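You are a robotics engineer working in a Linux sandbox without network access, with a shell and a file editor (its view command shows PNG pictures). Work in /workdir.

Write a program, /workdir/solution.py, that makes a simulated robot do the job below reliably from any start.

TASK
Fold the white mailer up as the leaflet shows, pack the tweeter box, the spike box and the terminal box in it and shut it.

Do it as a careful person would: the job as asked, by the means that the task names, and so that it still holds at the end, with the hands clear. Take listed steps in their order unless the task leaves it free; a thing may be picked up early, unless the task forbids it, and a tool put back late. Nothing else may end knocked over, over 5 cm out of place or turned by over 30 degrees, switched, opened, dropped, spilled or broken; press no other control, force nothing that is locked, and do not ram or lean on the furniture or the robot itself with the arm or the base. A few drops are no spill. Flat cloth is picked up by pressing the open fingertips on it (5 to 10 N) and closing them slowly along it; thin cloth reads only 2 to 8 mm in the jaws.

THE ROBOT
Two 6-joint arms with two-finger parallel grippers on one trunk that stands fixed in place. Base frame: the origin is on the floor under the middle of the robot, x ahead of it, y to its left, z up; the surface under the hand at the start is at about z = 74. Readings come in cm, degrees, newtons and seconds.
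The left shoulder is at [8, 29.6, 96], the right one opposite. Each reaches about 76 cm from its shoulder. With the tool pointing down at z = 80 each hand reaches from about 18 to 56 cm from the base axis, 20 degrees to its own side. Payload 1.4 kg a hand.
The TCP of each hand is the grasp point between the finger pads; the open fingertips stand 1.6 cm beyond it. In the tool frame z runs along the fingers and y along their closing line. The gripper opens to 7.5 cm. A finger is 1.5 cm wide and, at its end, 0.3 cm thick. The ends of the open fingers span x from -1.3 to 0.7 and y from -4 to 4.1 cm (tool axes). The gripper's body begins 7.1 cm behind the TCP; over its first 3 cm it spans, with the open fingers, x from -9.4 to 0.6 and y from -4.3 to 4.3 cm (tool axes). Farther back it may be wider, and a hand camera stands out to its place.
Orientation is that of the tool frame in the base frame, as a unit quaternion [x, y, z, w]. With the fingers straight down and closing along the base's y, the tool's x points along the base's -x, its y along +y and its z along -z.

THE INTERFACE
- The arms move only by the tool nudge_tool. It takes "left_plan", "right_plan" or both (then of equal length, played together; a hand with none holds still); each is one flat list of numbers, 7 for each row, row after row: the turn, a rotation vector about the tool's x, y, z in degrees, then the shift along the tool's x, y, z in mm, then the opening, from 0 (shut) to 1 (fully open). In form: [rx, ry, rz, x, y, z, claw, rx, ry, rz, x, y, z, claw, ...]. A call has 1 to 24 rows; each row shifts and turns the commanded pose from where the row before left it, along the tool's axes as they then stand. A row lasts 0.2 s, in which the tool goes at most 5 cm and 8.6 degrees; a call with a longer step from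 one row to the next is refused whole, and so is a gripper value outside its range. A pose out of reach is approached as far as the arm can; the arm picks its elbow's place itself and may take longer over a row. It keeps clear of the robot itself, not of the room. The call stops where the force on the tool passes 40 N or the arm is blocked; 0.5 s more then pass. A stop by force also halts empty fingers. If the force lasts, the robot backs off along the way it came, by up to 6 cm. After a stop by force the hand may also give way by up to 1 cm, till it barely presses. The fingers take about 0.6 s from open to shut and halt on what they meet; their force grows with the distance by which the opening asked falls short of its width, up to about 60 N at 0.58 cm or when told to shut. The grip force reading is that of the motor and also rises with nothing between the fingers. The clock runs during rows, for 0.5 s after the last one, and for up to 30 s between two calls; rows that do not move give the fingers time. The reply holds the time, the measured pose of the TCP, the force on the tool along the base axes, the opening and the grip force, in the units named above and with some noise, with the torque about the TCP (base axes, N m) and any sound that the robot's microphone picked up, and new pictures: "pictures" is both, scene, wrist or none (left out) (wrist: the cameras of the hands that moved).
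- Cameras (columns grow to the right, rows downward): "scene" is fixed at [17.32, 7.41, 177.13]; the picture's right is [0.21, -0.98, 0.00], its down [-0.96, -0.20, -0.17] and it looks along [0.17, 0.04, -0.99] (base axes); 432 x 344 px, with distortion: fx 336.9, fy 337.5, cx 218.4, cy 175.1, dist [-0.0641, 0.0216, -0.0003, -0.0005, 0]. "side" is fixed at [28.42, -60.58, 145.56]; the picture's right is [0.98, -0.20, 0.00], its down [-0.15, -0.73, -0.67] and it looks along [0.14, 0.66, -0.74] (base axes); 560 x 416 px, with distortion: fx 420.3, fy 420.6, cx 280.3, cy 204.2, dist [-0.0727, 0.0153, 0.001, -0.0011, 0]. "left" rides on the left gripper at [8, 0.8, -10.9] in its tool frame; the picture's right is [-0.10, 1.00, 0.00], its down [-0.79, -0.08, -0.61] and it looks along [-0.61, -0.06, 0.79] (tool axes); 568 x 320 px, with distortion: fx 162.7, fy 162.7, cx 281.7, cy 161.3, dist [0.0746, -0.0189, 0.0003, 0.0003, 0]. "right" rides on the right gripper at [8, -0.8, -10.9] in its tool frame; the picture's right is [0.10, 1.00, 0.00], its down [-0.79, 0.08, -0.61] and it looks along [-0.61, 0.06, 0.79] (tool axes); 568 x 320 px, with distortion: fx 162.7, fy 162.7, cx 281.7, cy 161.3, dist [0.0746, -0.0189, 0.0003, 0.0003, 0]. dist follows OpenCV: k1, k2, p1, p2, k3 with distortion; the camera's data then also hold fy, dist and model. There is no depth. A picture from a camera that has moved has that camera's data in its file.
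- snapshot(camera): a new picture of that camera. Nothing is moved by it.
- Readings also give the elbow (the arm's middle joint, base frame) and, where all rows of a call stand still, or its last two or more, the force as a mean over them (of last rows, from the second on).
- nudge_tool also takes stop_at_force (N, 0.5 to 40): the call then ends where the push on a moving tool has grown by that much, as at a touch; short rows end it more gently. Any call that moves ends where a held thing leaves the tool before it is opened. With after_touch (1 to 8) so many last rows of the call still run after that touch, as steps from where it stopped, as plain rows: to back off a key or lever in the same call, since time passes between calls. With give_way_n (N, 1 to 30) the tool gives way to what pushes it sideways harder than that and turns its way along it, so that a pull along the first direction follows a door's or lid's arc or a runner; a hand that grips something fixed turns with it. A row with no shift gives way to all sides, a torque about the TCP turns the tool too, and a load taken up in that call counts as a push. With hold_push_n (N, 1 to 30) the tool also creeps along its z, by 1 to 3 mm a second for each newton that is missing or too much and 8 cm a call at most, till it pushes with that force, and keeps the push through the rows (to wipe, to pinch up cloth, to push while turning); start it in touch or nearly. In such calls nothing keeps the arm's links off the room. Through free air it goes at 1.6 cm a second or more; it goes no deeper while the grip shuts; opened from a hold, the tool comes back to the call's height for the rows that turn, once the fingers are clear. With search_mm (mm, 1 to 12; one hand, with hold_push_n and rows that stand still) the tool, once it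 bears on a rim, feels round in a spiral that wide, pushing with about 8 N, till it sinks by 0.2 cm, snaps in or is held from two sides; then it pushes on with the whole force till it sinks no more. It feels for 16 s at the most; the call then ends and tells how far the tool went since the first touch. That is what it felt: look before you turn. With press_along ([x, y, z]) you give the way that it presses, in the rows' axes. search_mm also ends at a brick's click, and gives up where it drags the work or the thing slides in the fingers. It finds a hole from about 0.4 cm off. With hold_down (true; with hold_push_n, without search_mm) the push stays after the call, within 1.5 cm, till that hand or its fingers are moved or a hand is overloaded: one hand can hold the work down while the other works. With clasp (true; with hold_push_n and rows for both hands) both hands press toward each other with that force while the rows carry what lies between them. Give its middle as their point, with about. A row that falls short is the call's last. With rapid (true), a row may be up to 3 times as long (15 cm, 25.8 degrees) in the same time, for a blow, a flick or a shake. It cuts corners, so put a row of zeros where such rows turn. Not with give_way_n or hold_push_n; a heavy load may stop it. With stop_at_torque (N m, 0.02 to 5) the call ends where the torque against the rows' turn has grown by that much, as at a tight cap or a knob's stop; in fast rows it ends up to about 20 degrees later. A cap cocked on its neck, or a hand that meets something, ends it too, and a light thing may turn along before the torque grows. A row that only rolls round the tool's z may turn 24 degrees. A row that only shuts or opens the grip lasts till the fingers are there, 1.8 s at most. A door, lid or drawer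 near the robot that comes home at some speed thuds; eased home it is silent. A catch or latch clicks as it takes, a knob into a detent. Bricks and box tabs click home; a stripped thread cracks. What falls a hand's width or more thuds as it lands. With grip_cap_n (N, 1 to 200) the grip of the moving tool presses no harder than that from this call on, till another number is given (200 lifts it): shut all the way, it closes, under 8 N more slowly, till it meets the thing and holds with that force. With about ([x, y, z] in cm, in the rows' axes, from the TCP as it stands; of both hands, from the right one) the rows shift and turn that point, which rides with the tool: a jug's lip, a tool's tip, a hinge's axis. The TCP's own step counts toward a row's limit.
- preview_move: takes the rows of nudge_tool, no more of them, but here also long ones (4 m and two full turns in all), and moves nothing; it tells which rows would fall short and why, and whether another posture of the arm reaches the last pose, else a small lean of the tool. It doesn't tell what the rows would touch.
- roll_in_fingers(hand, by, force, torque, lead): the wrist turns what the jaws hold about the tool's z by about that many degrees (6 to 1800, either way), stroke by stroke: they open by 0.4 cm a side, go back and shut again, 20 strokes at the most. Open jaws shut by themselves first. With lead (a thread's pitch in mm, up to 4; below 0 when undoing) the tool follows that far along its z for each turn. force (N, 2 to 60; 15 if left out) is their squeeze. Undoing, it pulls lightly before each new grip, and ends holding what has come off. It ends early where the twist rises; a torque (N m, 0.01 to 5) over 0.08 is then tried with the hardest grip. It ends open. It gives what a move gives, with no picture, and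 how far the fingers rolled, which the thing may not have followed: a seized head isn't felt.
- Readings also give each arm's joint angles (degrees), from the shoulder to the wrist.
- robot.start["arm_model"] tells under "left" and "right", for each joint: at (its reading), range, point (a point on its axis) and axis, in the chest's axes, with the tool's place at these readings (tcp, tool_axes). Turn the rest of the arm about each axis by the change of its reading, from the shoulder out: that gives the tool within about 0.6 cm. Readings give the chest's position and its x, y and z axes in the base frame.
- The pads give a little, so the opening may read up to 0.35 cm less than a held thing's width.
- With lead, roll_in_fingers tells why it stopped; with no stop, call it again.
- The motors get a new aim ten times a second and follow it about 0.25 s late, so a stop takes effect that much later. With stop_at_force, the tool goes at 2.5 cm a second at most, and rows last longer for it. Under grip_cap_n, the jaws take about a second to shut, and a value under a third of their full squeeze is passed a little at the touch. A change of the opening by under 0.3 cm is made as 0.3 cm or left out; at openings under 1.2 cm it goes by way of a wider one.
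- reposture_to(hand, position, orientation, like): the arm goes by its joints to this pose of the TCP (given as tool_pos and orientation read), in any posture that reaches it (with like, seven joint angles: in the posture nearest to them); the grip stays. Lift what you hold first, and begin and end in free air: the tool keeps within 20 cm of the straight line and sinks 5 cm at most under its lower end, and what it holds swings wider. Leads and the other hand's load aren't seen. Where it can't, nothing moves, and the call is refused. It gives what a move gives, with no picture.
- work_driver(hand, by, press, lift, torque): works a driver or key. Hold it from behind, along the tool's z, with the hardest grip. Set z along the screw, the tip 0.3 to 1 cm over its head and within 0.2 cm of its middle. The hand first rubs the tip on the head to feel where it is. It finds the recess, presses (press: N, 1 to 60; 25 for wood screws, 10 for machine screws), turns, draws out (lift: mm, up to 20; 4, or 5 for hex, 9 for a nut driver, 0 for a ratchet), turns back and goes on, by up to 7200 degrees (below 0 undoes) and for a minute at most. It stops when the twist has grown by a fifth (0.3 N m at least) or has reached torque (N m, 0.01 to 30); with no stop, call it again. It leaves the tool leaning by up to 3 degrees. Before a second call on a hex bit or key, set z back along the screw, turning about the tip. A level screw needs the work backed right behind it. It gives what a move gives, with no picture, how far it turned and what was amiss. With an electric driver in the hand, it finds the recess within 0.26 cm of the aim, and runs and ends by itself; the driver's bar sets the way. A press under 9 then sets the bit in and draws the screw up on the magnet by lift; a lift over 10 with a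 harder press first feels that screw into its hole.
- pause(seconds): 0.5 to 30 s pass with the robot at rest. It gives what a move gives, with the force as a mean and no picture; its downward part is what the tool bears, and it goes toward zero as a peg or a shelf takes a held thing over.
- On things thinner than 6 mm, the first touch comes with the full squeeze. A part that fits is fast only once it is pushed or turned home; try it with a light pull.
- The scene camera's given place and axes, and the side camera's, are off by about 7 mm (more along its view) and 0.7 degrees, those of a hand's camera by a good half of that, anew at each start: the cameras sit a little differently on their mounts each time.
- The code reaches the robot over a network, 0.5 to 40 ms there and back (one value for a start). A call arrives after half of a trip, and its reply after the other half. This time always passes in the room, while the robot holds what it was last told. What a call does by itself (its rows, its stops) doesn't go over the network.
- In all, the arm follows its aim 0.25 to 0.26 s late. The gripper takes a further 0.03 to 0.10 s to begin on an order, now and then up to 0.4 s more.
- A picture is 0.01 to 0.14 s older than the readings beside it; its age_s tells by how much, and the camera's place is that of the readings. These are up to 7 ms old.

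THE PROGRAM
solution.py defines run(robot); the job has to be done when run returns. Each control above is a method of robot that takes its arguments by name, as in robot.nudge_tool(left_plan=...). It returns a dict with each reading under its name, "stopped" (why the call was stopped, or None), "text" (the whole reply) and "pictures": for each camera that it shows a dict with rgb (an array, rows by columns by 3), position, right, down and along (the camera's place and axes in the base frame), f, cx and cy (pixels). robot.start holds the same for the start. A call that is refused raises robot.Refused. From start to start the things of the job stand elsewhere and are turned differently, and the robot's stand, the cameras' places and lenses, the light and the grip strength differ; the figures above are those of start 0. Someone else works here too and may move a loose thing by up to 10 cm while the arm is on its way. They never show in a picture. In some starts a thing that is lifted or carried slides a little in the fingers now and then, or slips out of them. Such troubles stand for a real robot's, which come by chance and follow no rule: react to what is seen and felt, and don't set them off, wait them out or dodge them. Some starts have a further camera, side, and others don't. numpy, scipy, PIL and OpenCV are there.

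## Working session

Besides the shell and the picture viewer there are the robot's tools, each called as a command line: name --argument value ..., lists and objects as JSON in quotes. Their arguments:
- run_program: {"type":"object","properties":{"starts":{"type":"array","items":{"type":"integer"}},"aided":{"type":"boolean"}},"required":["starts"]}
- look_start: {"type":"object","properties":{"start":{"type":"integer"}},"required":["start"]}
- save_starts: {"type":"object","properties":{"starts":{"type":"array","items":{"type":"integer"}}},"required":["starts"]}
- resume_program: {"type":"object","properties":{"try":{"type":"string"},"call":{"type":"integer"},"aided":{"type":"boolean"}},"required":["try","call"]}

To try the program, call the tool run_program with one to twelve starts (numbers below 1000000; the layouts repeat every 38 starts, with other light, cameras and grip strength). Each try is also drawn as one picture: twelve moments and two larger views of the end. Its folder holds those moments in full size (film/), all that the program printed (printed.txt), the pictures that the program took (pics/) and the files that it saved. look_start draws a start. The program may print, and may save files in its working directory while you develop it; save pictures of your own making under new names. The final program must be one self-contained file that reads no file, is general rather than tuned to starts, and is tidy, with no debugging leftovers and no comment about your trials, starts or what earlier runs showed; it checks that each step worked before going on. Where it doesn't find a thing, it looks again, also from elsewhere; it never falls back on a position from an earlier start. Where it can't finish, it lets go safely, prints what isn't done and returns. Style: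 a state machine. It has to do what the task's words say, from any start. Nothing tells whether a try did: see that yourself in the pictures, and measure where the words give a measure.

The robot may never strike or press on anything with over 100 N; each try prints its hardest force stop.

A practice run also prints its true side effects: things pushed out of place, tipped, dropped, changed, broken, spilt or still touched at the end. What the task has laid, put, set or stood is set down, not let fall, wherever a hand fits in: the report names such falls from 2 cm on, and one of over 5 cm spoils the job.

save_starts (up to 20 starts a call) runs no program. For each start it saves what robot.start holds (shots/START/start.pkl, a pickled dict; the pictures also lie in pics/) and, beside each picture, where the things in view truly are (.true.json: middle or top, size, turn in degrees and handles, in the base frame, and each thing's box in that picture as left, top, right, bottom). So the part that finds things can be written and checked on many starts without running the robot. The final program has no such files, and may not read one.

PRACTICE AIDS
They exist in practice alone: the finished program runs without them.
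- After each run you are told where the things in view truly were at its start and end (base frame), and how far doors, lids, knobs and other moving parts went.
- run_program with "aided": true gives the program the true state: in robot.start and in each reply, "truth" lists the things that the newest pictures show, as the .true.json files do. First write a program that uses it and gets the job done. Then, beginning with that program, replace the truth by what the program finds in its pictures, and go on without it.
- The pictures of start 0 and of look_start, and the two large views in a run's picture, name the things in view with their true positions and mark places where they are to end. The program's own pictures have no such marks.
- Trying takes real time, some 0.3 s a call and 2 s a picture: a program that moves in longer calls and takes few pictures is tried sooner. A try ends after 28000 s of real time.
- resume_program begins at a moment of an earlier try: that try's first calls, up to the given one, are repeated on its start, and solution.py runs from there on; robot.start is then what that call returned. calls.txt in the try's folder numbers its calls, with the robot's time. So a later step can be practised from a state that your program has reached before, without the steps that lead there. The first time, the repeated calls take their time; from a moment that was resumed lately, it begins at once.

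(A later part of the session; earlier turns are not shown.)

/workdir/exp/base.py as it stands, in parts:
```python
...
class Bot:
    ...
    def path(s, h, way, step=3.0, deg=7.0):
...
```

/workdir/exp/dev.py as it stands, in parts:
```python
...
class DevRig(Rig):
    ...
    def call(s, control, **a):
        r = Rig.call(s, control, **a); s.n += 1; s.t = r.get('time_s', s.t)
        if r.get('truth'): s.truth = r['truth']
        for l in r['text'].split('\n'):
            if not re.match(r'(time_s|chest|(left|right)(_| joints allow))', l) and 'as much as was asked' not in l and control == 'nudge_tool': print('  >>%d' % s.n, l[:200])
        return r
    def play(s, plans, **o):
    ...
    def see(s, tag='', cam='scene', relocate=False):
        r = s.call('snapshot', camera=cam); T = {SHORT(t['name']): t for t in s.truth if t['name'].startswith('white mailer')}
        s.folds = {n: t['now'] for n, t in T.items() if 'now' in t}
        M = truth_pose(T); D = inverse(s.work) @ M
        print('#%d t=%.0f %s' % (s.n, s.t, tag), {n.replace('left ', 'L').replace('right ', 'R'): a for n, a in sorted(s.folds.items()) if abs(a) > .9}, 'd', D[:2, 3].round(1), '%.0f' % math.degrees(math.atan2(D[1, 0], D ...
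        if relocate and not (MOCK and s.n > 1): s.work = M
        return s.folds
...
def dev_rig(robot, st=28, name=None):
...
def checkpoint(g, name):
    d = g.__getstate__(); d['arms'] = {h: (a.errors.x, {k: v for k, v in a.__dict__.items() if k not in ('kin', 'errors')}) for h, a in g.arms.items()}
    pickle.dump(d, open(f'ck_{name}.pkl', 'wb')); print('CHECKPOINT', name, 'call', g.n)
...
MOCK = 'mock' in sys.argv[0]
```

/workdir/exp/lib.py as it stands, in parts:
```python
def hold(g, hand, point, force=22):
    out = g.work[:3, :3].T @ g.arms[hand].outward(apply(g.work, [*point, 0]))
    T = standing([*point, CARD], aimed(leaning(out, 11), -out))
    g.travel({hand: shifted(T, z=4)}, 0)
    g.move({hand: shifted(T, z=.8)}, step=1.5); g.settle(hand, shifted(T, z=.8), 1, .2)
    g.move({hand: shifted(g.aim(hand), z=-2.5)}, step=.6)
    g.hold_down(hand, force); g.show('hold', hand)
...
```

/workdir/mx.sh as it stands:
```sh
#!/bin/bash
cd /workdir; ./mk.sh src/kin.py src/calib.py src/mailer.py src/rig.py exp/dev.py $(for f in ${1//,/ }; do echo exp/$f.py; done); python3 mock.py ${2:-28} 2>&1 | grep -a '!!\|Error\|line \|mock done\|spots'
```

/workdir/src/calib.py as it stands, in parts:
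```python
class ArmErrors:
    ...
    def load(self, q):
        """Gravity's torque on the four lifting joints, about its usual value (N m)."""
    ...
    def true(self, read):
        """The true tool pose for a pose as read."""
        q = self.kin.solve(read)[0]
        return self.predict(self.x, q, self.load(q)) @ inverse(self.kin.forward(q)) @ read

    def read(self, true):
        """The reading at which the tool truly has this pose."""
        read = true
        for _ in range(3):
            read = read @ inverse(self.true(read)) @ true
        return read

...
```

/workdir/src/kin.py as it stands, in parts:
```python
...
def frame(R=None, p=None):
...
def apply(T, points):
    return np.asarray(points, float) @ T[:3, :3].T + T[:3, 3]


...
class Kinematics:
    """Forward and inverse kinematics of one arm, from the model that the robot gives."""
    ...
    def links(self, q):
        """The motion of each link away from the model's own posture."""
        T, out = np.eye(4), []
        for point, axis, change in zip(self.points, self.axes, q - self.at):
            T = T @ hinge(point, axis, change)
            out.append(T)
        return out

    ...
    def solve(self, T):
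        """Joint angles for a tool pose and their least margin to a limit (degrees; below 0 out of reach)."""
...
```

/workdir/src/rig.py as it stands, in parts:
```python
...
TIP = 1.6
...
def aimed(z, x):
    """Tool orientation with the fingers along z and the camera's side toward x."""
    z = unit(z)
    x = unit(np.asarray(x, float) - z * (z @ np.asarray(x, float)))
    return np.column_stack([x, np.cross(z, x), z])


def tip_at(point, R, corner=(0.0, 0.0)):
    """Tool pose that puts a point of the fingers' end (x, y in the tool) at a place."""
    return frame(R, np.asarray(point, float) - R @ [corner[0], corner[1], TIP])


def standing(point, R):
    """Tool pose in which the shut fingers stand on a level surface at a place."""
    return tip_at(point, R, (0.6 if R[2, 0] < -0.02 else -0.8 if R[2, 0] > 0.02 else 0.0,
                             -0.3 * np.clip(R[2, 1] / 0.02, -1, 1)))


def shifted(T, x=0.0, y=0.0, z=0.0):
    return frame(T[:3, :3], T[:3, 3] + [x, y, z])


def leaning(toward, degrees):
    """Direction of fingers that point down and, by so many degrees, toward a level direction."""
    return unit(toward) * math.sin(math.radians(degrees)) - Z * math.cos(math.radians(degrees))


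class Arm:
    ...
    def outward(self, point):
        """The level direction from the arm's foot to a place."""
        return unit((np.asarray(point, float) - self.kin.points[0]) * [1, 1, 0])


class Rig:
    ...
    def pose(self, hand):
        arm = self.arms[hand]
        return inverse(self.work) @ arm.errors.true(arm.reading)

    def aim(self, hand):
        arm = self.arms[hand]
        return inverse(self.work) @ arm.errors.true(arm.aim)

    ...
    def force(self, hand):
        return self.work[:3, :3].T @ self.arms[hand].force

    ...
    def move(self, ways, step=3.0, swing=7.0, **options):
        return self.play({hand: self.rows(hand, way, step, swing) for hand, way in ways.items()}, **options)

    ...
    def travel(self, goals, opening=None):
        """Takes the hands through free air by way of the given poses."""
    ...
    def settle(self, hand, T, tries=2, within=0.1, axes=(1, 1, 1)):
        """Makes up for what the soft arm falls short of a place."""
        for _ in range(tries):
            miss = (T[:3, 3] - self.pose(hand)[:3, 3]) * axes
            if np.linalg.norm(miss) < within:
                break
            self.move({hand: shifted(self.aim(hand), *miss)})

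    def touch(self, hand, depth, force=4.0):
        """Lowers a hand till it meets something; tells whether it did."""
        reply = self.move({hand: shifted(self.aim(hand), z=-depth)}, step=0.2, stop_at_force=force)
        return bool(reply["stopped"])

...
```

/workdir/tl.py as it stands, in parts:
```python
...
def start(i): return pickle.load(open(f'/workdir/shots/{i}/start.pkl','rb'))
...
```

View /workdir/start0/pics/000_side.png

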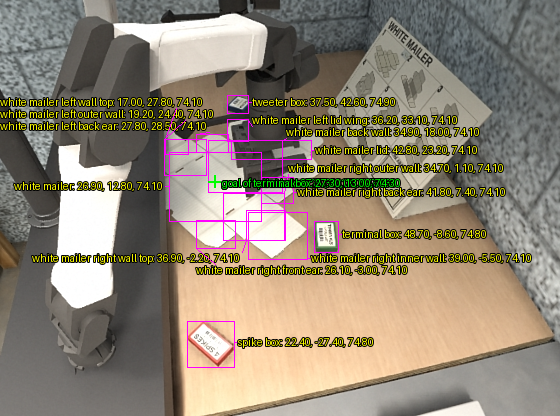

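```bash
cd /workdir && cat src/kin.py src/calib.py && cat mock.py mont.py tl.py && ls runs runs/026_start28 runs/026_start28/pics && python3 -c "
import json
d=json.load(open('shots/28/pics/000_scene.true.json'))
print(type(d)); 
for t in (d if isinstance(d,list) else d.get('things',d)): print(t)
" | cut -c1-420 | head -30
```

```text
import math
import numpy as np
import cv2
from scipy.optimize import least_squares
from scipy.spatial.transform import Rotation as Rot

X, Y, Z = np.eye(3)
HANDS = ("left", "right")


def unit(v):
    v = np.asarray(v, float)
    return v / np.linalg.norm(v)


def turn(axis, degrees):
    """Rotation matrix about an axis."""
    return cv2.Rodrigues(unit(axis) * math.radians(degrees))[0]


def rotvec(R):
    return Rot.from_matrix(R).as_rotvec()


def frame(R=None, p=None):
    T = np.eye(4)
    if R is not None:
        T[:3, :3] = R
    if p is not None:
        T[:3, 3] = p
    return T


def inverse(T):
    return frame(T[:3, :3].T, -T[:3, :3].T @ T[:3, 3])


def apply(T, points):
    return np.asarray(points, float) @ T[:3, :3].T + T[:3, 3]


def hinge(point, axis, degrees):
    R = turn(axis, degrees)
    return frame(R, np.asarray(point, float) - R @ np.asarray(point, float))


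def twist(x, about=(0, 0, 0)):
    """Small rigid motion: rotation vector x[:3] (radians) about a point, then shift x[3:]."""
    R = cv2.Rodrigues(np.array(x[:3], float))[0]
    return frame(R, np.asarray(about, float) - R @ np.asarray(about, float) + x[3:6])


def blend(A, B, s):
    R = A[:3, :3] @ cv2.Rodrigues(rotvec(A[:3, :3].T @ B[:3, :3]) * s)[0]
    return frame(R, A[:3, 3] + s * (B[:3, 3] - A[:3, 3]))


def gap(A, B):
    """Distance (cm) and angle (degrees) between two poses."""
    cos = (np.trace(A[:3, :3].T @ B[:3, :3]) - 1) / 2
    return np.linalg.norm(A[:3, 3] - B[:3, 3]), math.degrees(math.acos(max(-1.0, min(1.0, cos))))


def wrap(degrees):
    return (degrees + 180.0) % 360.0 - 180.0


class Kinematics:
    """Forward and inverse kinematics of one arm, from the model that the robot gives."""
    USED = [0, 1, 3, 4, 5, 6]
    HAND = 13

    def __init__(self, model, chest):
        self.at = np.array(model["at"], float)[self.USED]
        self.range = np.array(model["range"], float)[self.USED]
        self.points = apply(chest, np.array(model["point"])[self.USED])
        self.axes = np.array([unit(a) for a in np.array(model["axis"])[self.USED] @ chest[:3, :3].T])
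        tool = Rot.from_matrix(np.array(model["tool_axes"]).T).as_matrix()
        self.tool = chest @ frame(tool, model["tcp"])
        p, a = self.points, self.axes
        wrist = p[5] + a[5] * ((p[4] - p[5]) @ a[5])
        self.wrist_in_tool = apply(inverse(self.tool), wrist)
        out = np.cross(a[1], Z)
        self.heading = math.degrees(math.atan2(out[1], out[0]))
        self.shoulder_out = (p[1] - p[0]) @ out
        self.lengths, self.slopes = [], []
        for v in (p[2] - p[1], p[3] - p[2], wrist - p[3]):
            self.lengths.append(math.hypot(v @ out, v[2]))
            self.slopes.append(math.degrees(math.atan2(v[2], v @ out)))
        self.swing_sign = 1.0 if a[4] @ out > 0 else -1.0

    def links(self, q):
        """The motion of each link away from the model's own posture."""
        T, out = np.eye(4), []
        for point, axis, change in zip(self.points, self.axes, q - self.at):
            T = T @ hinge(point, axis, change)
            out.append(T)
        return out

    def forward(self, q):
        return self.links(q)[-1] @ self.tool

    def spheres(self, T):
        """Centres and radii of spheres that roughly fill the hand (the first HAND of them) and the arm."""
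        L, p = self.links(self.solve(T)[0]), self.points
        wrist, swing = apply(T, self.wrist_in_tool), apply(L[3], p[4])
        shoulder, elbow, pitch = apply(L[0], p[1]), apply(L[1], p[2]), apply(L[2], p[3])
        parts = [(apply(T, [[0, 0, 0.6], [-1.2, 0, -1.6], [4, 0, -11.8]]), 1.0),
                 (apply(T, [[-2.4, 0, -4], [8.3, 0, -11.3]]), 2.4),
                 (apply(T, [[x, y, -7.2] for x in (-7.2, -4.4, -1.6) for y in (-2.2, 2.2)]), 2.3),
                 (apply(T, [[-4.4, 0, -10.5], [-4.4, 0, -13.5]]), 3.0),
                 (np.linspace(wrist, wrist + 1.45 * (swing - wrist), 3), 4.3), (np.linspace(pitch, swing, 3), 4.5),
                 (np.linspace(elbow, pitch, 8), 3.3), (np.linspace(shoulder, elbow, 7), 4.7)]
        return np.vstack([c for c, _ in parts]), np.concatenate([[r] * len(c) for c, r in parts])

    def solve(self, T):
        """Joint angles for a tool pose and their least margin to a limit (degrees; below 0 out of reach)."""
        wrist = apply(T, self.wrist_in_tool)
        d = wrist - self.points[0]
        heading = math.atan2(d[1], d[0])
        out = np.array([math.cos(heading), math.sin(heading), 0.0])
        side = np.array([-out[1], out[0], 0.0])
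        z = T[:3, 2]
        slope = math.atan2(z[2], z @ out)
        if slope > math.pi / 2:
            slope -= 2 * math.pi
        a, b, c = self.lengths
        r = d @ out - self.shoulder_out - c * math.cos(slope)
        h = wrist[2] - self.points[1][2] - c * math.sin(slope)
        reach = math.hypot(r, h)
        short = max(reach - (a + b), 0.0)
        reach = min(max(reach, 3.0), a + b)
        base = math.atan2(h, r)
        upper = base + math.acos(min(1.0, (a * a + reach * reach - b * b) / (2 * a * reach)))
        fore = base - math.acos(min(1.0, (b * b + reach * reach - a * a) / (2 * b * reach)))
        d1, d2, d3 = (s0 - math.degrees(s) for s0, s in zip(self.slopes, (upper, fore, slope)))
        q = self.at.copy()
        q[0] += wrap(math.degrees(heading) - self.heading) * self.axes[0][2]
        q[1:4] += d1, d2 - d1, d3 - d2
        q[4] = 90.0 + self.swing_sign * math.degrees(math.asin(max(-1.0, min(1.0, z @ side))))
        swing_axis = np.cross(out * math.cos(slope) + Z * math.sin(slope), side)
        q[5] = math.degrees(math.atan2(-swing_axis @ T[:3, 1], -swing_axis @ T[:3, 0])) * self.swing_sign
        margin = min((q - self.range[:, 0]).min(), (self.range[:, 1] - q).min())
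        return q, margin - 5 * short


class ArmErrors:
    """Where the tool truly is for given motor readings: joint offsets, mount, sag and play, learnt from pictures."""
    MASSES = (1.47, 0.98, 0.47, 0.37, 0.7)
    OFFSET, SHIFT, TILT, SAG, PLAY = slice(0, 6), slice(6, 9), slice(9, 11), slice(11, 15), slice(15, 17)
    CAMERA = slice(17, 23)
    MEAN = np.array([0.0] * 11 + [0.04, 0.12, 0.35, 0.5] + [0.12, 0.15] + [0.0] * 6)
    SPREAD = np.array([2.0] * 6 + [1.2] * 3 + [0.7] * 2 + [0.04, 0.06, 0.25, 0.4] + [0.1] * 2 + [0.3] * 3 + [0.3] * 3)

    def __init__(self, kin):
        self.kin = kin
        self.x = self.MEAN.copy()
        self.views = []

    def load(self, q):
        """Gravity's torque on the four lifting joints, about its usual value (N m)."""
        kin, L = self.kin, self.kin.links(q)
        p = kin.points
        centres = np.array([apply(L[1], (p[1] + p[2]) / 2), apply(L[2], (p[2] + p[3]) / 2), apply(L[3], p[4]),
                            apply(L[4], p[5]), apply(L[5] @ kin.tool, [-4.4, 0, -9])])
        out = np.zeros(4)
        for j in range(1, 5):
            lever = np.array(self.MASSES[j - 1:]) @ (centres[j - 1:] - apply(L[j], p[j]))
            axis = L[j][:3, :3] @ kin.axes[j]
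            out[j - 1] = 0.0981 * (lever[0] * axis[1] - lever[1] * axis[0])
        return out - [9.0, 4.8, 0.0, 0.0]

    def predict(self, x, q, load):
        q = q + x[self.OFFSET]
        q[1:5] += x[self.SAG] * load
        q[3:5] += x[self.PLAY] * np.tanh(load[2:] / 0.1)
        mount = twist(np.r_[np.radians(x[self.TILT]), 0, x[self.SHIFT]], self.kin.points[0])
        return mount @ self.kin.forward(q)

    def true(self, read):
        """The true tool pose for a pose as read."""
        q = self.kin.solve(read)[0]
        return self.predict(self.x, q, self.load(q)) @ inverse(self.kin.forward(q)) @ read

    def read(self, true):
        """The reading at which the tool truly has this pose."""
        read = true
        for _ in range(3):
            read = read @ inverse(self.true(read)) @ true
        return read

    def mounted(self, x, camera_in_tool):
        c = x[self.CAMERA]
        return camera_in_tool @ twist(np.r_[np.radians(c[:3]), c[3:]])

    def camera(self, read, camera_as_read):
        return self.true(read) @ self.mounted(self.x, inverse(read) @ camera_as_read)

    def add_view(self, read, camera_as_read, camera_true):
        q = self.kin.solve(read)[0]
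        self.views.append((q, self.load(q), inverse(self.kin.forward(q)) @ read,
                           inverse(read) @ camera_as_read, camera_true))

    def misfit(self, x):
        out = []
        for q, load, rest, camera_in_tool, seen in self.views:
            tool = self.predict(x, q, load) @ rest
            D = inverse(tool) @ seen @ inverse(self.mounted(x, camera_in_tool))
            out.append(np.r_[D[:3, 3] / 0.07, np.degrees(cv2.Rodrigues(D[:3, :3])[0].ravel()) / 0.15])
        return np.array(out)

    def fit(self):
        self.x = least_squares(lambda x: np.r_[self.misfit(x).ravel(), (x - self.MEAN) / self.SPREAD],
                               self.x, loss="soft_l1", f_scale=2.0, max_nfev=12).x
"""offline kinematic stand-in for the robot: python3 mock.py START [log.pkl]"""
import sys, pickle, os, numpy as np
from scipy.spatial.transform import Rotation as Rot
sys.path.insert(0,'/workdir'); import solution as S, tl
class Mock:
    class Refused(Exception): pass
    def __init__(s, st):
        s.st=st; s.start=tl.start(st); s.r={k:v for k,v in s.start.items() if k not in('arm_model',)}; s.r['text']=''
        s.T={h:S.frame(Rot.from_quat(s.r[h+'_orientation']).as_matrix(),s.r[h+'_tool_pos']) for h in S.HANDS}
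        s.r['truth']=list(tl.truth(st).values()); s.calls=0
    def nudge_tool(s, left_plan=None, right_plan=None, **o):
        s.r['stopped']=None; s.calls+=1
        for h,p in zip(S.HANDS,(left_plan,right_plan)):
            if p is None: continue
            p=np.reshape(p,(-1,7)); assert len(p)<=24
            if 'stop_at_force' in o: p=p[:max(1,len(p)//2)]; s.r['stopped']='the force on the tool changed by as much as was asked'
            for row in p:
                assert np.linalg.norm(row[:3])<=8.6 and np.linalg.norm(row[3:6])<=50, row
                s.T[h]=s.T[h]@S.frame(Rot.from_rotvec(np.radians(row[:3])).as_matrix(),row[3:6]/10); s.r[h+'_opening']=7.5*row[6]
            s.r[h+'_tool_pos']=list(s.T[h][:3,3]); s.r[h+'_orientation']=list(Rot.from_matrix(s.T[h][:3,:3]).as_quat())
        s.r['time_s']+=.5+.2*len(p if p is not None else np.reshape(left_plan,(-1,7)))
        return dict(s.r)
    def snapshot(s,camera): return dict(s.r)
    def pause(s,seconds): return dict(s.r)
os.makedirs('/workdir/tmp/mock',exist_ok=True); os.chdir('/workdir/tmp/mock'); m=Mock(int(sys.argv[1])); S.run(m); print('mock done',m.calls,'calls',m.r['time_s'])
"""mont.py RUN cam x0,y0,x1,y1|all scale cols [first:last]"""
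import sys,glob,cv2,numpy as np,os
d=sorted(glob.glob(f'/workdir/runs/{sys.argv[1]}*'))[-1] if sys.argv[1]!='L' else sorted(glob.glob('/workdir/runs/*'))[-1]
fs=sorted(f for c in sys.argv[2].split(',') for f in (glob.glob(f'{d}/pics/*_{c}.png') if c!='film' else glob.glob(f'{d}/film/*.png')))
if len(sys.argv)>6:
    a=sys.argv[6]; fs=eval(f'fs[{a}]') if ':' in a else [fs[int(k)] for k in a.split(',')]
sc=float(sys.argv[4]);cols=int(sys.argv[5]);ims=[]
for f in fs:
    im=cv2.imread(f)
    if 'left.' in f or 'right.' in f: im=im[::-1,::-1]
    if sys.argv[3]!='all': x0,y0,x1,y1=map(int,sys.argv[3].split(',')); im=im[y0:y1,x0:x1]
    im=cv2.resize(im,None,fx=sc,fy=sc,interpolation=cv2.INTER_CUBIC); cv2.putText(im,os.path.basename(f)[:-4],(3,14),0,.45,(0,0,255),1); ims.append(im)
H=max(i.shape[0] for i in ims);W=max(i.shape[1] for i in ims)
ims=[np.pad(i,((0,H-i.shape[0]),(0,W-i.shape[1]),(0,0))) for i in ims]
while len(ims)%cols: ims.append(ims[0]*0)
o=np.vstack([np.hstack(ims[k:k+cols]) for k in range(0,len(ims),cols)]); cv2.imwrite('/workdir/tmp/a.png',o); print(d,len(fs),o.shape)
import json,os,pickle,numpy as np,cv2
def truth(i):
    T={}
    for c in ['scene','side','left','right']:
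        p=f'/workdir/shots/{i}/pics/000_{c}.true.json'
        if os.path.exists(p):
            for t in json.load(open(p))['things']: T[t['name']]=t
    return T
def start(i): return pickle.load(open(f'/workdir/shots/{i}/start.pkl','rb'))
from scipy.spatial.transform import Rotation as Rot
LOC={'front wall':(0,-5.9),'back wall':(0,5.9),'lid':(0,13.22),'tuck flap':(0,24.66)}
CEN={'front wall':(0,-9.52),'back wall':(0,9.57),'lid':(0,18.96),'tuck flap':(0,27.99)}
for s,n in((-1,'left'),(1,'right')):
    LOC.update({n+' front ear':(s*9.99,-9.63),n+' back ear':(s*9.99,9.63),n+' outer wall':(s*10.33,0),n+' wall top':(s*17.63,0),n+' inner wall':(s*18.31,0),n+' lid wing':(s*9.22,18.78)})
    CEN.update({n+' front ear':(s*12.64,-9.42),n+' back ear':(s*12.64,9.42),n+' outer wall':(s*14.0,0),n+' wall top':(s*17.985,0),n+' inner wall':(s*21.91,0),n+' lid wing':(s*11.94,18.93)})
def flatpose(T):
    A=[(0,0)];B=[T['white mailer']['centre'][:2]]
    for n in LOC:
        t=T.get('white mailer '+n)
        if t: A+=[LOC[n],CEN[n]];B+=[t['pivot'][:2],t['centre'][:2]]
    A=np.array(A);B=np.array(B);a=A-A.mean(0);b=B-B.mean(0)
    th=np.arctan2((a[:,0]*b[:,1]-a[:,1]*b[:,0]).sum(),(a*b).sum())
    R=np.array([[np.cos(th),-np.sin(th)],[np.sin(th),np.cos(th)]])
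    return np.r_[B.mean(0)-R@A.mean(0),th]
def proj(p,P):
    R=np.array([p['right'],p['down'],p['along']]); X=(P-np.array(p['position']))@R.T
    x=X[...,0]/X[...,2]; y=X[...,1]/X[...,2]; k1,k2,p1,p2,k3=p['dist']; r2=x*x+y*y; f=1+k1*r2+k2*r2*r2+k3*r2**3
    return np.stack([p['f']*(x*f+2*p1*x*y+p2*(r2+2*x*x))+p['cx'],p['fy']*(y*f+p1*(r2+2*y*y)+2*p2*x*y)+p['cy']],-1)
runs:
003_start0
004_start28
005_start28
006_start28
007_start28
008_start28
009_start28
010_start28
011_start28
012_start28
013_start28
014_start28
015_start28
016_start28
017_start28
018_start28
019_start28
020_start28
021_start28
022_start28
023_start28
024_start28
025_start28
026_start28

runs/026_start28:
calls.txt
film
film.png
pics
printed.txt
solution.py

runs/026_start28/pics:
028_scene.json
028_scene.png
036_scene.json
036_scene.png
044_right.json
044_right.png
046_scene.json
046_scene.png
<class 'dict'>
{'name': 'white mailer', 'centre': [35.5, 1.8, 74.1], 'size': [20.6, 11.8, 0.3], 'yaw': -90.0, 'tilt': 0, 'foot_top_z': [74.0, 74.3], 'box': [163, 158, 228, 222]}
{'name': 'tweeter box', 'centre': [50.2, 34.7, 74.9], 'size': [5.6, 5.6, 1.8], 'yaw': 11.0, 'tilt': 0, 'foot_top_z': [74.0, 75.8]}
{'name': 'white mailer inside', 'top': [35.9, 1.8, 74.3], 'size': [16.2, 9.1], 'yaw': -90.0}
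{'name': 'spike box', 'centre': [58.6, -23.6, 74.8], 'size': [7.5, 4.0, 1.6], 'yaw': 80.0, 'tilt': 0, 'foot_top_z': [74.0, 75.6], 'box': [284, 186, 307, 211]}
{'name': 'terminal box', 'centre': [41.7, -29.9, 74.8], 'size': [7.0, 4.5, 1.6], 'yaw': 43.0, 'tilt': 0, 'foot_top_z': [74.0, 75.6], 'box': [266, 235, 281, 258]}
{'name': 'white mailer left outer wall', 'centre': [35.4, 15.8, 74.1], 'moves': 'turns', 'axis': [1.0, 0.0, 0.0], 'pivot': [35.4, 12.1, 74.1], 'now': -0.0, 'shut_open': [90.0, 0.0], 'box': [150, 145, 189, 178]}
{'name': 'white mailer left front ear', 'centre': [26.0, 14.4, 74.1], 'handles': [[26.4, 16.5, 74.1]], 'moves': 'turns', 'axis': [1.0, 0.0, 0.0], 'pivot': [25.8, 11.8, 74.1], 'now': -0.0, 'shut_open': [90.0, 0.0], 'box': [141, 170, 162, 192]}
{'name': 'white mailer left wall top', 'centre': [35.4, 19.8, 74.1], 'moves': 'turns', 'axis': [1.0, 0.0, 0.0], 'pivot': [35.4, 19.4, 74.1], 'now': 0.0, 'shut_open': [90.0, 0.0], 'box': [149, 144, 175, 164]}
{'name': 'red lead', 'centre': [36.4, -63.0, 74.3], 'corners': [[28.4, -61.0, 74.2], [28.0, -64.7, 74.2], [46.2, -65.4, 74.7], [46.2, -60.6, 74.7]], 'top_z': 74.7}
{'name': 'white mailer front wall', 'centre': [25.9, 1.8, 74.1], 'moves': 'turns', 'axis': [0.0, 1.0, 0.0], 'pivot': [29.6, 1.8, 74.1], 'now': -0.0, 'shut_open': [90.0, 0.0], 'box': [147, 179, 201, 237]}
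{'name': 'white mailer left back ear', 'centre': [44.8, 14.5, 74.1], 'handles': [[44.4, 16.5, 74.1]], 'moves': 'turns', 'axis': [1.0, 0.0, 0.0], 'pivot': [45.1, 11.8, 74.1], 'now': 0.0, 'shut_open': [90.0, 0.0], 'box': [183, 141, 204, 158]}
{'name': 'white mailer left inner wall', 'centre': [35.4, 23.7, 74.1], 'handles': [[35.4, 26.6, 74.1]], 'moves': 'turns', 'axis': [1.0, 0.0, 0.0], 'pivot': [35.4, 20.1, 74.1], 'now': 0.0, 'shut_open': [90.0, 0.0], 'box': [139, 140, 174, 162]}
{'name': 'white mailer back wall', 'centre': [45.0, 1.8, 74.1], 'moves': 'turns', 'axis': [0.0, -1.0, 0.0], 'pivot': [41.4, 1.8, 74.1], 'now': -0.0, 'shut_open': [90.0, 0.0], 'box': [190, 146, 243, 199]}
{'name': 'red plug', 'centre': [48.8, -60.6, 74.7], 'size': [1.4, 1.4, 5.7], 'yaw': -90.0, 'tilt': 90, 'foot_top_z': [74.0, 75.4]}
{'name': 'red plug', 'centre': [48.8, -65.4, 74.7], 'size': [1.4, 1.4, 5.7], 'yaw': -90.0, 'tilt': 90, 'foot_top_z': [73.9, 75.4]}
{'name': 'white mailer right front ear', 'centre': [26.1, -10.9, 74.1], 'handles': [[26.5, -12.9, 74.1]], 'moves': 'turns', 'axis': [-1.0, 0.0, 0.0], 'pivot': [25.9, -8.2, 74.1], 'now': -0.0, 'shut_open': [90.0, 0.0], 'box': [184, 222, 210, 246]}
```

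```bash
cd /workdir && cat runs/026_start28/printed.txt | cut -c1-250; python3 mont.py 026 right all 2 1
```

```text
  hold l tip [-3.63  3.49 -0.01] aim [-3.42  3.88 -1.88] F [-4.4  5.4 21.7] g 0.0
#28 t=45  {} d [0. 0.] -0 
  touch dz 0.24
  in r tip [ -3.16 -11.23   0.49] aim [-3.   -9.57  0.37] F [-0.1 -4.4  4.2] g 3.23
  pry10 r tip [ -3.27 -10.11   2.11] aim [-3.   -9.35  2.73] F [ 1.5  0.7 -0.7] g 3.2
#35 t=55  {} d [0. 0.] -0 
#37 t=57 rel {} d [0. 0.] -0 
/workdir/runs/026_start28 1 (640, 1136, 3)
```

View /workdir/tmp/a.png

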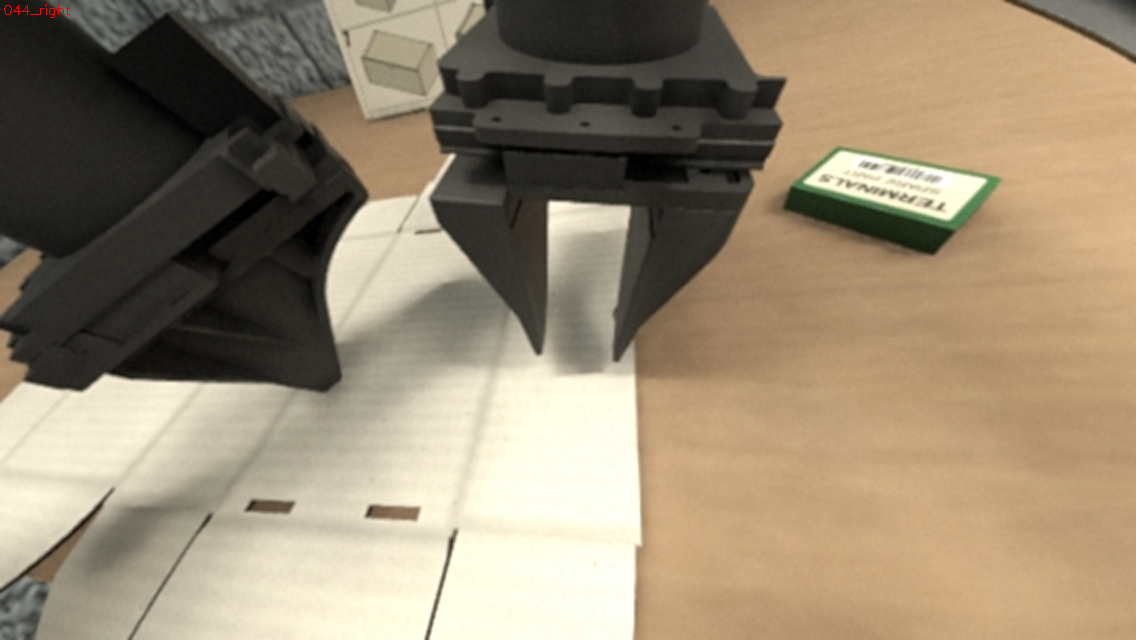

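```bash
cd /workdir && python3 - <<'E'
s=open('exp/dev.py').read()
s=s.replace("""        if r.get('truth'): s.truth = r['truth']
""","""        if r.get('truth'): s.truth = r['truth']
        if not MOCK and 'left_torque' in r:
            with open('log.pkl', 'ab') as f: pickle.dump(dict(n=s.n, control=control, opts={k: v for k, v in a.items() if not k.endswith('_plan')}, stopped=r['stopped'], **{h: (A.aim, A.reading, A.force, np.array(r[h + '_torque']), h + '_plan' in a) for h, A in s.arms.items()}), f)
""")
open('exp/dev.py','w').write(s)
E
cat > exp/f3.py <<'E'
def pry2(g, hand, edge, inward, R, corner, w, deep, lifts=(.7, 1.4, 2.1, 2.8, 3.6, 4.4), name='front'):
    edge = np.array([*edge, 0.0])
    P = lambda u, z: tip_at(edge + inward * u + Z * (z + .05), R, corner)
    g.travel({hand: P(-1.5, 4)}, w)
    g.move({hand: P(-1.5, 1.0)}, step=1.5); g.settle(hand, P(-1.5, 1.0), 1, .15)
    g.touch(hand, 2.2); dz = g.pose(hand)[2, 3] - P(0, 0)[2, 3]; print('  touch dz %.2f' % dz)
    C = lambda: apply(g.pose(hand), [*corner, TIP]).round(2)
    g.move({hand: [P(0, dz - .3), P(deep, dz - .3)]}, step=.4); print('  in', C(), g.force(hand))
    for z in lifts:
        g.move({hand: P(deep + z * z / 14, dz + z)}, step=.3); c = C(); F = g.force(hand)
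        a = g.see('z %.1f %s %s' % (z, c, F), cam=hand).get(name, 0)
        if (c - edge) @ inward > deep - 1.2 and a < 2 and not MOCK: break
    g.move({hand: shifted(g.aim(hand), *(-inward * (deep + 3)))}, step=1)
    return g.see('rel', cam=hand).get(name, 0)
def run(robot):
    g = dev_rig(robot, name='A')
    g.travel({'right': standing([-3, -15, 6], aimed(-Z, -X))}, 0)
    hold(g, 'left', (-4, 4), 28)
    g.see(relocate=not MOCK); checkpoint(g, 'H')
    for tag, R, corner, w, deep in [('pad', aimed(leaning(Y, 20), -X), (0, -2), 4, 3.6), ('shut', aimed(leaning(Y, 20), -X), (0, .2), 0, 3.6), ('edge', aimed(leaning(Y, 8), Y), (.3, 0), 0, 3.6)]:
        print(tag)
        if tag == 'pad': corner = (0, -np.sign(R[:, 1] @ Y) * 2)
        if tag == 'edge': continue
        a = pry2(g, 'right', (-3, -13.15), Y, R, corner, w, deep)
        if a > 5 and not MOCK: break
E
./mx.sh lib,f3
```

```text
  !! arms gap 0.9 call 43
mock done 28 calls 41.2
```

resume_program --try "024_start28" --call 21 --aided true

```text
start 28: the program ran to its end; ended at 80 s after 43 calls; force stops 0; side effects: mailer is still touched; picture: runs/027_start28/film.png
truly, at the start (base frame, cm): white mailer middle [35.5, 1.8, 74.1], turned -90.0 degrees; tweeter box middle [50.2, 34.7, 74.9], turned 11.0 degrees; white mailer inside top [35.9, 1.8, 74.3], turned -90.0 degrees; spike box middle [58.6, -23.6, 74.8], turned 80.0 degrees; terminal box middle [41.7, -29.9, 74.8], turned 43.0 degrees; white mailer left outer wall middle [35.4, 15.8, 74.1], turned to -0.0 degrees (shut 90.0, open 0.0); white mailer left front ear middle [26.0, 14.4, 74.1], turned to -0.0 degrees (shut 90.0, open 0.0); white mailer left wall top middle [35.4, 19.8, 74.1], turned to 0.0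 degrees (shut 90.0, open 0.0); red lead middle [36.4, -63.0, 74.3]; white mailer front wall middle [25.9, 1.8, 74.1], turned to -0.0 degrees (shut 90.0, open 0.0); white mailer left back ear middle [44.8, 14.5, 74.1], turned to 0.0 degrees (shut 90.0, open 0.0); white mailer left inner wall middle [35.4, 23.7, 74.1], turned to 0.0 degrees (shut 90.0, open 0.0); white mailer back wall middle [45.0, 1.8, 74.1], turned to -0.0 degrees (shut 90.0, open 0.0); red plug middle [48.8, -60.6, 74.7], turned -90.0 degrees; red plug middle [48.8, -65.4, 74.7], turned -90.0 degrees; white mailer right front ear middle [26.1, -10.9, 74.1], turned to -0.0 degrees (shut 90.0, open 0.0)
truly, at the end (base frame, cm): white mailer middle [35.7, -3.5, 74.1], turned -1.0 degrees; tweeter box middle [50.2, 34.7, 74.9], turned 11.0 degrees; white mailer inside top [35.7, -3.1, 74.3], turned -1.0 degrees; spike box middle [58.6, -23.6, 74.8], turned 80.0 degrees; terminal box middle [41.7, -29.9, 74.8], turned 43.0 degrees; white mailer back wall middle [35.8, 6.1, 74.2], turned to 0.0 degrees (shut 90.0, open 0.0); white mailer front wall middle [35.5, -13.0, 74.2], turned to 0.9 degrees (shut 90.0, open 0.0); white mailer left back ear middle [23.2, 6.2, 74.2], turned to 0.1 degrees (shut 90.0, open 0.0); white mailer left outer wall middle [21.7, -3.2, 74.2], turned to 0.6 degrees (shut 90.0, open 0.0); white mailer left front ear middle [22.8, -12.7, 74.2], turned to 0.1 degrees (shut 90.0, open 0.0); white mailer left wall top middle [17.7, -3.1, 74.2], turned to 0.0 degrees (shut 90.0, open 0.0); white mailer lid middle [36.0, 15.4, 74.2], turned to -0.1 degrees (shut 90.0, open 0.0); white mailer left lid wing middle [24.1, 15.7, 74.2], turned to 0.1 degrees (shut 90.0, open 0.0);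 white mailer right front ear middle [48.1, -13.2, 74.2], turned to 0.0 degrees (shut 90.0, open 0.0); white mailer right back ear middle [48.5, 5.6, 74.2], turned to 0.1 degrees (shut 90.0, open 0.0); white mailer left inner wall middle [13.7, -3.1, 74.3], turned to 0.0 degrees (shut 90.0, open 0.0)
truly, parts that move: white mailer left outer wall turns from 90 (shut) to 0 (open) degrees: -0 at the start, -0.3 to 0.6 on the way, 0.6 at the end; white mailer left front ear turns from 90 (shut) to 0 (open) degrees: -0 at the start, -0 to 0.1 on the way, 0.1 at the end; white mailer left wall top turns from 90 (shut) to 0 (open) degrees: 0 at the start, 0 to 0 on the way, 0 at the end; white mailer front wall turns from 90 (shut) to 0 (open) degrees: -0 at the start, -0 to 15.5 on the way, 0.9 at the end; white mailer left back ear turns from 90 (shut) to 0 (open) degrees: 0 at the start, 0 to 0.1 on the way, 0.1 at the end; white mailer left inner wall turns from 90 (shut) to 0 (open) degrees: 0 at the start, 0 to 0 on the way, 0 at the end; white mailer back wall turns from 90 (shut) to 0 (open) degrees: -0 at the start, -0.1 to 0.1 on the way, 0 at the end; white mailer right front ear turns from 90 (shut) to 0 (open) degrees: -0 at the start, -0 to -0 on the way, 0 at the end
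  hold l tip [-3.64  3.42 -0.07] aim [-3.44  3.85 -1.86] F [-4.7  4.9 25.1] g 0.0
#28 t=45  {} d [0. 0.] -0 
CHECKPOINT H call 28
pad
  touch dz 0.28
  in [ -3.1  -12.68   0.32] [  0.8  -10.79   8.1 ]
#35 t=55 z 0.7 [ -3.1  -12.68   0.38] [ 1.45 -8.17  1.1 ] {} d [0. 0.] -0 
#37 t=56 z 1.4 [ -3.1  -12.7    0.56] [ 1.73 -6.97 -0.8 ] {'front': 1.5} d [0. 0.] -0 
#39 t=58 z 2.1 [ -3.1  -12.64   1.14] [ 1.46 -8.47 -2.1 ] {'front': 6.1} d [0. 0.] -0 
#41 t=59 z 2.8 [ -3.11 -12.56   1.75] [ 1.65 -7.97 -1.7 ] {'front': 10.9} d [0. 0.] -0 
#43 t=60 z 3.6 [ -3.14 -12.44   2.31] [ 1.55 -7.97 -3.4 ] {'front': 15.4} d [0. 0.] -0 
#45 t=61 z 4.4 [ -3.14 -12.44   2.32] [ 1.86 -8.57 -3.4 ] {'front': 15.5} d [0. 0.] -0 
#47 t=63 rel {} d [0. 0.] -0 
shut
  touch dz 0.37
  in [ -3.22 -13.98   0.29] [  0.56 -14.19  13.7 ]
#54 t=73 z 0.7 [ -3.09 -12.6    0.38] [ 0.94 -7.78  2.1 ] {} d [0.  0.1] -0 
#56 t=74 z 1.4 [ -3.08 -12.61   0.44] [ 1.84 -7.47 -1.5 ] {} d [0.  0.1] -0 
#58 t=75 z 2.1 [ -3.1  -12.58   1.02] [ 1.24 -7.48 -1.2 ] {'front': 4.9} d [0.  0.1] -0 
#60 t=76 z 2.8 [ -3.12 -12.5    1.5 ] [ 1.15 -7.98 -1.1 ] {'front': 8.8} d [0.  0.1] -0 
#62 t=78 z 3.6 [ -3.75 -10.49   2.64] [-0.39 -0.31 -2.2 ] {} d [0.  0.1] -0 
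#64 t=80 rel {} d [0.  0.1] -0 
edge
```

```bash
cd /workdir && cp runs/027_start28/ck_H.pkl tmp/ && cat > tmp/kfit.py <<'E'
import sys,pickle,numpy as np
sys.path.insert(0,'/workdir'); import solution as S, tl
np.set_printoptions(precision=2,suppress=True,linewidth=200)
st=tl.start(28); K={h:S.Kinematics(st['arm_model'][h],S.frame(None,[0,0,96])) for h in S.HANDS}
def jac(k,q):
    L=k.links(q); p=(L[-1]@k.tool)[:3,3]
    A=np.array([l[:3,:3]@a for l,a in zip(L,k.axes)]); P=np.array([S.apply(l,x) for l,x in zip(L,k.points)])
    return np.c_[np.cross(A,p-P)/100,A]
f=open(sys.argv[1],'rb')
while True:
    try: d=pickle.load(f)
    except EOFError: break
    for h in S.HANDS:
        aim,rd,F,M,moved=d[h]
        if not moved: continue
        k=K[h]; qa,qr=k.solve(aim)[0],k.solve(rd)[0]
        tau=jac(k,qr)@np.r_[F,M]
        print(d['n'],h[0],'dq',qa-qr,'tau',tau,'K',(tau/np.radians(qa-qr+1e-9)).round(0), bool(d['stopped']))
E
python3 tmp/kfit.py runs/027_start28/log.pkl
```

```text
22 r dq [-0.34 -0.05  1.61 -1.82  0.32  0.27] tau [-0.31  0.12  0.08 -0.03  0.2  -0.07] K [  52. -137.    3.    1.   35.  -15.] False
23 l dq [-0.43 -0.4  -0.39  0.06  0.1  -0.52] tau [ 0.14 -0.27 -0.41 -0.23 -0.05  0.  ] K [ -19.   38.   61. -240.  -25.   -0.] False
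24 l dq [-0.39  1.05 -0.24 -0.12  0.06 -0.4 ] tau [ 0.2  -0.43 -0.32 -0.08 -0.09  0.01] K [-29. -23.  77.  39. -84.  -2.] False
25 l dq [-0.67  1.12 -0.35 -0.06  0.01 -0.78] tau [-0.19 -0.33 -0.24 -0.05  0.07  0.02] K [ 16. -17.  39.  47. 358.  -2.] False
26 l dq [-0.49  3.08  0.3  -2.67  0.04 -0.66] tau [-0.1  -2.83 -0.8   0.56  0.01 -0.06] K [  11.  -53. -152.  -12.   11.    5.] False
27 l dq [-0.52  2.4   0.92 -3.1   0.04 -0.68] tau [ 0.17 -7.92 -2.32  1.45 -0.21  0.05] K [ -18. -189. -145.  -27. -300.   -4.] False
29 r dq [ 0.24  0.25  0.48 -0.35 -0.3  -0.07] tau [ 0.09 -0.06 -0.04  0.05 -0.04  0.06] K [ 21. -14.  -5.  -8.   7. -47.] False
30 r dq [ 0.28  0.55  0.37 -0.39 -0.21  0.06] tau [-0.03 -0.2  -0.09  0.04 -0.05  0.02] K [ -6. -20. -14.  -6.  15.  14.] False
31 r dq [ 0.4   0.7   0.02 -0.13 -0.23  0.29] tau [ 0.08  0.14  0.27  0.16 -0.01  0.01] K [ 11.  11. 648. -72.   2.   1.] False
32 r dq [ 0.58  3.44  0.56 -3.53 -0.19  0.38] tau [ 0.02  0.27  0.66  0.38  0.04 -0.04] K [  2.   4.  67.  -6. -12.  -5.] True
33 r dq [ 1.84  1.56 -0.43 -3.97 -5.79  1.95] tau [-2.92 -1.62  0.18  0.94  1.46 -0.41] K [-91. -60. -23. -14. -14. -12.] False
34 r dq [ 1.63 -0.1  -0.58 -2.31 -6.23  1.89] tau [-2.31  0.03  0.52  0.42  1.36 -0.4 ] K [-81. -15. -52. -10. -12. -12.] False
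36 r dq [ 1.71 -1.01 -0.67 -1.55 -6.38  2.12] tau [-2.06  0.4   0.49  0.19  1.25 -0.35] K [-69. -23. -42.  -7. -11.  -9.] False
38 r dq [ 1.62 -1.19 -0.67 -1.59 -6.8   2.31] tau [-2.38  0.93  1.04  0.36  1.55 -0.46] K [-84. -45. -89. -13. -13. -11.] False
40 r dq [ 1.75 -1.23 -0.84 -1.54 -6.99  2.46] tau [-2.28  0.73  0.83  0.28  1.42 -0.43] K [-75. -34. -56. -10. -12. -10.] False
42 r dq [ 1.89 -1.55 -1.   -1.45 -7.34  2.66] tau [-2.29  1.24  1.17  0.28  1.53 -0.42] K [-70. -46. -67. -11. -12.  -9.] False
44 r dq [ 2.58 -2.43 -1.96  0.14 -7.25  3.39] tau [-2.45  1.21  1.12  0.24  1.63 -0.5 ] K [-54. -28. -33.  98. -13.  -8.] False
46 r dq [ 0.34 -2.09 -0.14  1.05 -0.22  0.54] tau [ 0.09 -0.14 -0.58 -0.37 -0.07  0.09] K [ 15.   4. 242. -20.  19.  10.] False
48 r dq [-0.   -0.21  1.1  -1.47 -0.36  0.12] tau [ 0.41 -0.11 -0.07  0.   -0.26  0.08] K [-17563.     31.     -4.     -0.     41.     38.] False
49 r dq [-0.07  0.6   1.09 -1.85 -0.3   0.09] tau [ 0.02 -0.2  -0.11  0.06 -0.07  0.  ] K [-15. -20.  -6.  -2.  12.   2.] False
50 r dq [-0.12  0.71  0.93 -1.8  -0.3   0.16] tau [-0.25 -0.05  0.22  0.23  0.16 -0.01] K [120.  -4.  14.  -7. -30.  -2.] False
51 r dq [ 0.15  3.83  0.92 -5.52 -0.31  0.2 ] tau [ 0.12  0.01  0.34  0.26 -0.08  0.03] K [46.  0. 21. -3. 14.  8.] True
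52 r dq [ 3.05  2.   -0.29 -5.71 -8.15  2.62] tau [-3.86 -3.05 -0.42  1.12  1.74 -0.42] K [-73. -87.  83. -11. -12.  -9.] False
53 r dq [ 1.72  0.18 -0.55 -2.17 -6.28  2.24] tau [-2.16 -0.22  0.39  0.45  1.17 -0.31] K [-72. -71. -41. -12. -11.  -8.] False
55 r dq [ 1.91 -0.9  -0.84 -0.88 -6.26  2.44] tau [-2.18  0.54  0.44  0.1   1.37 -0.36] K [-65. -34. -30.  -7. -13.  -8.] False
57 r dq [ 1.98 -0.82 -1.28 -0.41 -6.53  2.5 ] tau [-2.11  0.53  0.62  0.22  1.31 -0.36] K [-61. -37. -28. -30. -11.  -8.] False
59 r dq [ 2.1  -0.96 -1.64  0.04 -6.77  2.65] tau [-2.23  0.55  0.72  0.28  1.37 -0.37] K [-61. -33. -25. 373. -12.  -8.] False
61 r dq [ 0.7  -0.95 -1.61  0.05 -3.47  1.46] tau [ 0.01  0.73  0.57  0.1   0.27 -0.07] K [  1. -44. -20. 101.  -4.  -3.] False
63 r dq [-0.03 -0.67 -0.05  0.3   0.09  0.17] tau [ 0.12  0.17  0.11 -0.03  0.03 -0.03] K [-273.  -15. -128.   -5.   19.  -11.] False
```

```bash
cd /workdir && cat > exp/k1.py <<'E'
def run(robot):
    g = dev_rig(robot); g.call('pause', seconds=.5)
    for p in ([30, -38, 0], [47, -42, 0], [28, -22, 0]):
        p = np.array(p) + [0, 0, 74.]
        out = g.arms['right'].outward(p); R = aimed(leaning(out, 10), -out); T = standing(p, R)
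        for dz in (14, 8, 2):
            g.move({'right': shifted(T, z=dz)})
        for d in ([0, 0, -1], [0, 0, -3], [1.5, 0, -3], [-1.5, 0, -3], [0, 1.5, -3], [0, -1.5, -3], [0, 0, -1], [0, 0, 2], [0, 0, 10]):
            g.move({'right': shifted(T, *d)}, step=1)
E
./mx.sh lib,k1
```

```text
  !! body -0.8 right call 32
  !! body -0.3 right call 33
mock done 36 calls 47.6
```

run_program --starts '[28]' --aided true

```text
start 28: the program ran to its end; ended at 50 s after 37 calls; force stops 5, the hardest at 50 N; side effects: none; picture: runs/028_start28/film.png
truly, at the start (base frame, cm): white mailer middle [35.5, 1.8, 74.1], turned -90.0 degrees; tweeter box middle [50.2, 34.7, 74.9], turned 11.0 degrees; white mailer inside top [35.9, 1.8, 74.3], turned -90.0 degrees; spike box middle [58.6, -23.6, 74.8], turned 80.0 degrees; terminal box middle [41.7, -29.9, 74.8], turned 43.0 degrees; white mailer left outer wall middle [35.4, 15.8, 74.1], turned to -0.0 degrees (shut 90.0, open 0.0); white mailer left front ear middle [26.0, 14.4, 74.1], turned to -0.0 degrees (shut 90.0, open 0.0); white mailer left wall top middle [35.4, 19.8, 74.1], turned to 0.0 degrees (shut 90.0, open 0.0); red lead middle [36.4, -63.0, 74.3]; white mailer front wall middle [25.9, 1.8, 74.1], turned to -0.0 degrees (shut 90.0, open 0.0); white mailer left back ear middle [44.8, 14.5, 74.1], turned to 0.0 degrees (shut 90.0, open 0.0); white mailer left inner wall middle [35.4, 23.7, 74.1], turned to 0.0 degrees (shut 90.0, open 0.0); white mailer back wall middle [45.0, 1.8, 74.1], turned to -0.0 degrees (shut 90.0, open 0.0); red plug middle [48.8, -60.6, 74.7], turned -90.0 degrees; red plug middle [48.8, -65.4, 74.7], turned -90.0 degrees; white mailer right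 front ear middle [26.1, -10.9, 74.1], turned to -0.0 degrees (shut 90.0, open 0.0)
truly, at the end (base frame, cm): white mailer middle [35.5, 1.8, 74.1], turned -90.0 degrees; tweeter box middle [50.2, 34.7, 74.9], turned 11.0 degrees; white mailer inside top [35.9, 1.8, 74.3], turned -90.0 degrees; spike box middle [58.6, -23.6, 74.8], turned 80.0 degrees; terminal box middle [41.7, -29.9, 74.8], turned 43.0 degrees; white mailer right inner wall middle [35.5, -20.1, 74.1], turned to 0.0 degrees (shut 90.0, open 0.0); white mailer right wall top middle [35.5, -16.2, 74.1], turned to 0.0 degrees (shut 90.0, open 0.0); white mailer right front ear middle [26.1, -10.9, 74.1], turned to -0.0 degrees (shut 90.0, open 0.0); white mailer right outer wall middle [35.5, -12.2, 74.1], turned to -0.0 degrees (shut 90.0, open 0.0); white mailer left outer wall middle [35.4, 15.8, 74.1], turned to -0.0 degrees (shut 90.0, open 0.0); white mailer left front ear middle [26.0, 14.4, 74.1], turned to -0.0 degrees (shut 90.0, open 0.0); white mailer right back ear middle [44.9, -10.8, 74.1], turned to 0.0 degrees (shut 90.0, open 0.0); white mailer left wall top middle [35.4, 19.8, 74.1], turned to 0.0 degrees (shut 90.0, open 0.0); white mailer front wall middle [25.9, 1.8, 74.1], turned to -0.0 degrees (shut 90.0, open 0.0); white mailer left back ear middle [44.8, 14.5, 74.1], turned to 0.0 degrees (shut 90.0, open 0.0); white mailer left inner wall middle [35.4, 23.7, 74.1], turned to 0.0 degrees (shut 90.0, open 0.0)
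truly, parts that move: white mailer left outer wall turns from 90 (shut) to 0 (open) degrees: -0 at the start, -0 to -0 on the way, -0 at the end; white mailer left front ear turns from 90 (shut) to 0 (open) degrees: -0 at the start, -0 to -0 on the way, -0 at the end; white mailer left wall top turns from 90 (shut) to 0 (open) degrees: 0 at the start, 0 to 0 on the way, 0 at the end; white mailer front wall turns from 90 (shut) to 0 (open) degrees: -0 at the start, -0 to -0 on the way, -0 at the end; white mailer left back ear turns from 90 (shut) to 0 (open) degrees: 0 at the start, 0 to 0 on the way, 0 at the end; white mailer left inner wall turns from 90 (shut) to 0 (open) degrees: 0 at the start, 0 to 0 on the way, 0 at the end; white mailer back wall turns from 90 (shut) to 0 (open) degrees: -0 at the start, -0 to -0 on the way, -0 at the end; white mailer right front ear turns from 90 (shut) to 0 (open) degrees: -0 at the start, -0 to -0 on the way, -0 at the end
  >>29 stops so far: 1, the hardest at 40 N
  >>29 stopped in row 4 (right hand): the force on the tool passed its limit at 40 N (the readings are from after the stop); the commanded pose is now the measured one
  >>30 stops so far: 2, the hardest at 46 N
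  >>30 stopped in row 4 (right hand): the force on the tool passed its limit at 46 N (the readings are from after the stop); the commanded pose is now the measured one
  >>31 stops so far: 3, the hardest at 46 N
  >>31 stopped in row 4 (right hand): the force on the tool passed its limit at 45 N (the readings are from after the stop); the commanded pose is now the measured one
  >>32 right hand out of reach, approached as far as the arm can: row 3 (row 3: the arm would meet the robot's body; short by 0.4 cm and 0.0 degrees)
  >>32 stops so far: 3, the hardest at 46 N
  >>33 stops so far: 4, the hardest at 50 N
  >>33 stopped in row 2 (right hand): the force on the tool passed its limit at 50 N (the readings are from after the stop); the commanded pose is now the measured one
  >>34 stops so far: 5, the hardest at 50 N
  >>34 stopped in row 4 (right hand): the force on the tool passed its limit at 49 N (the readings are from after the stop); the commanded pose is now the measured one
  >>35 stops so far: 5, the hardest at 50 N
  >>36 stops so far: 5, the hardest at 50 N
  >>37 stops so far: 5, the hardest at 50 N
```

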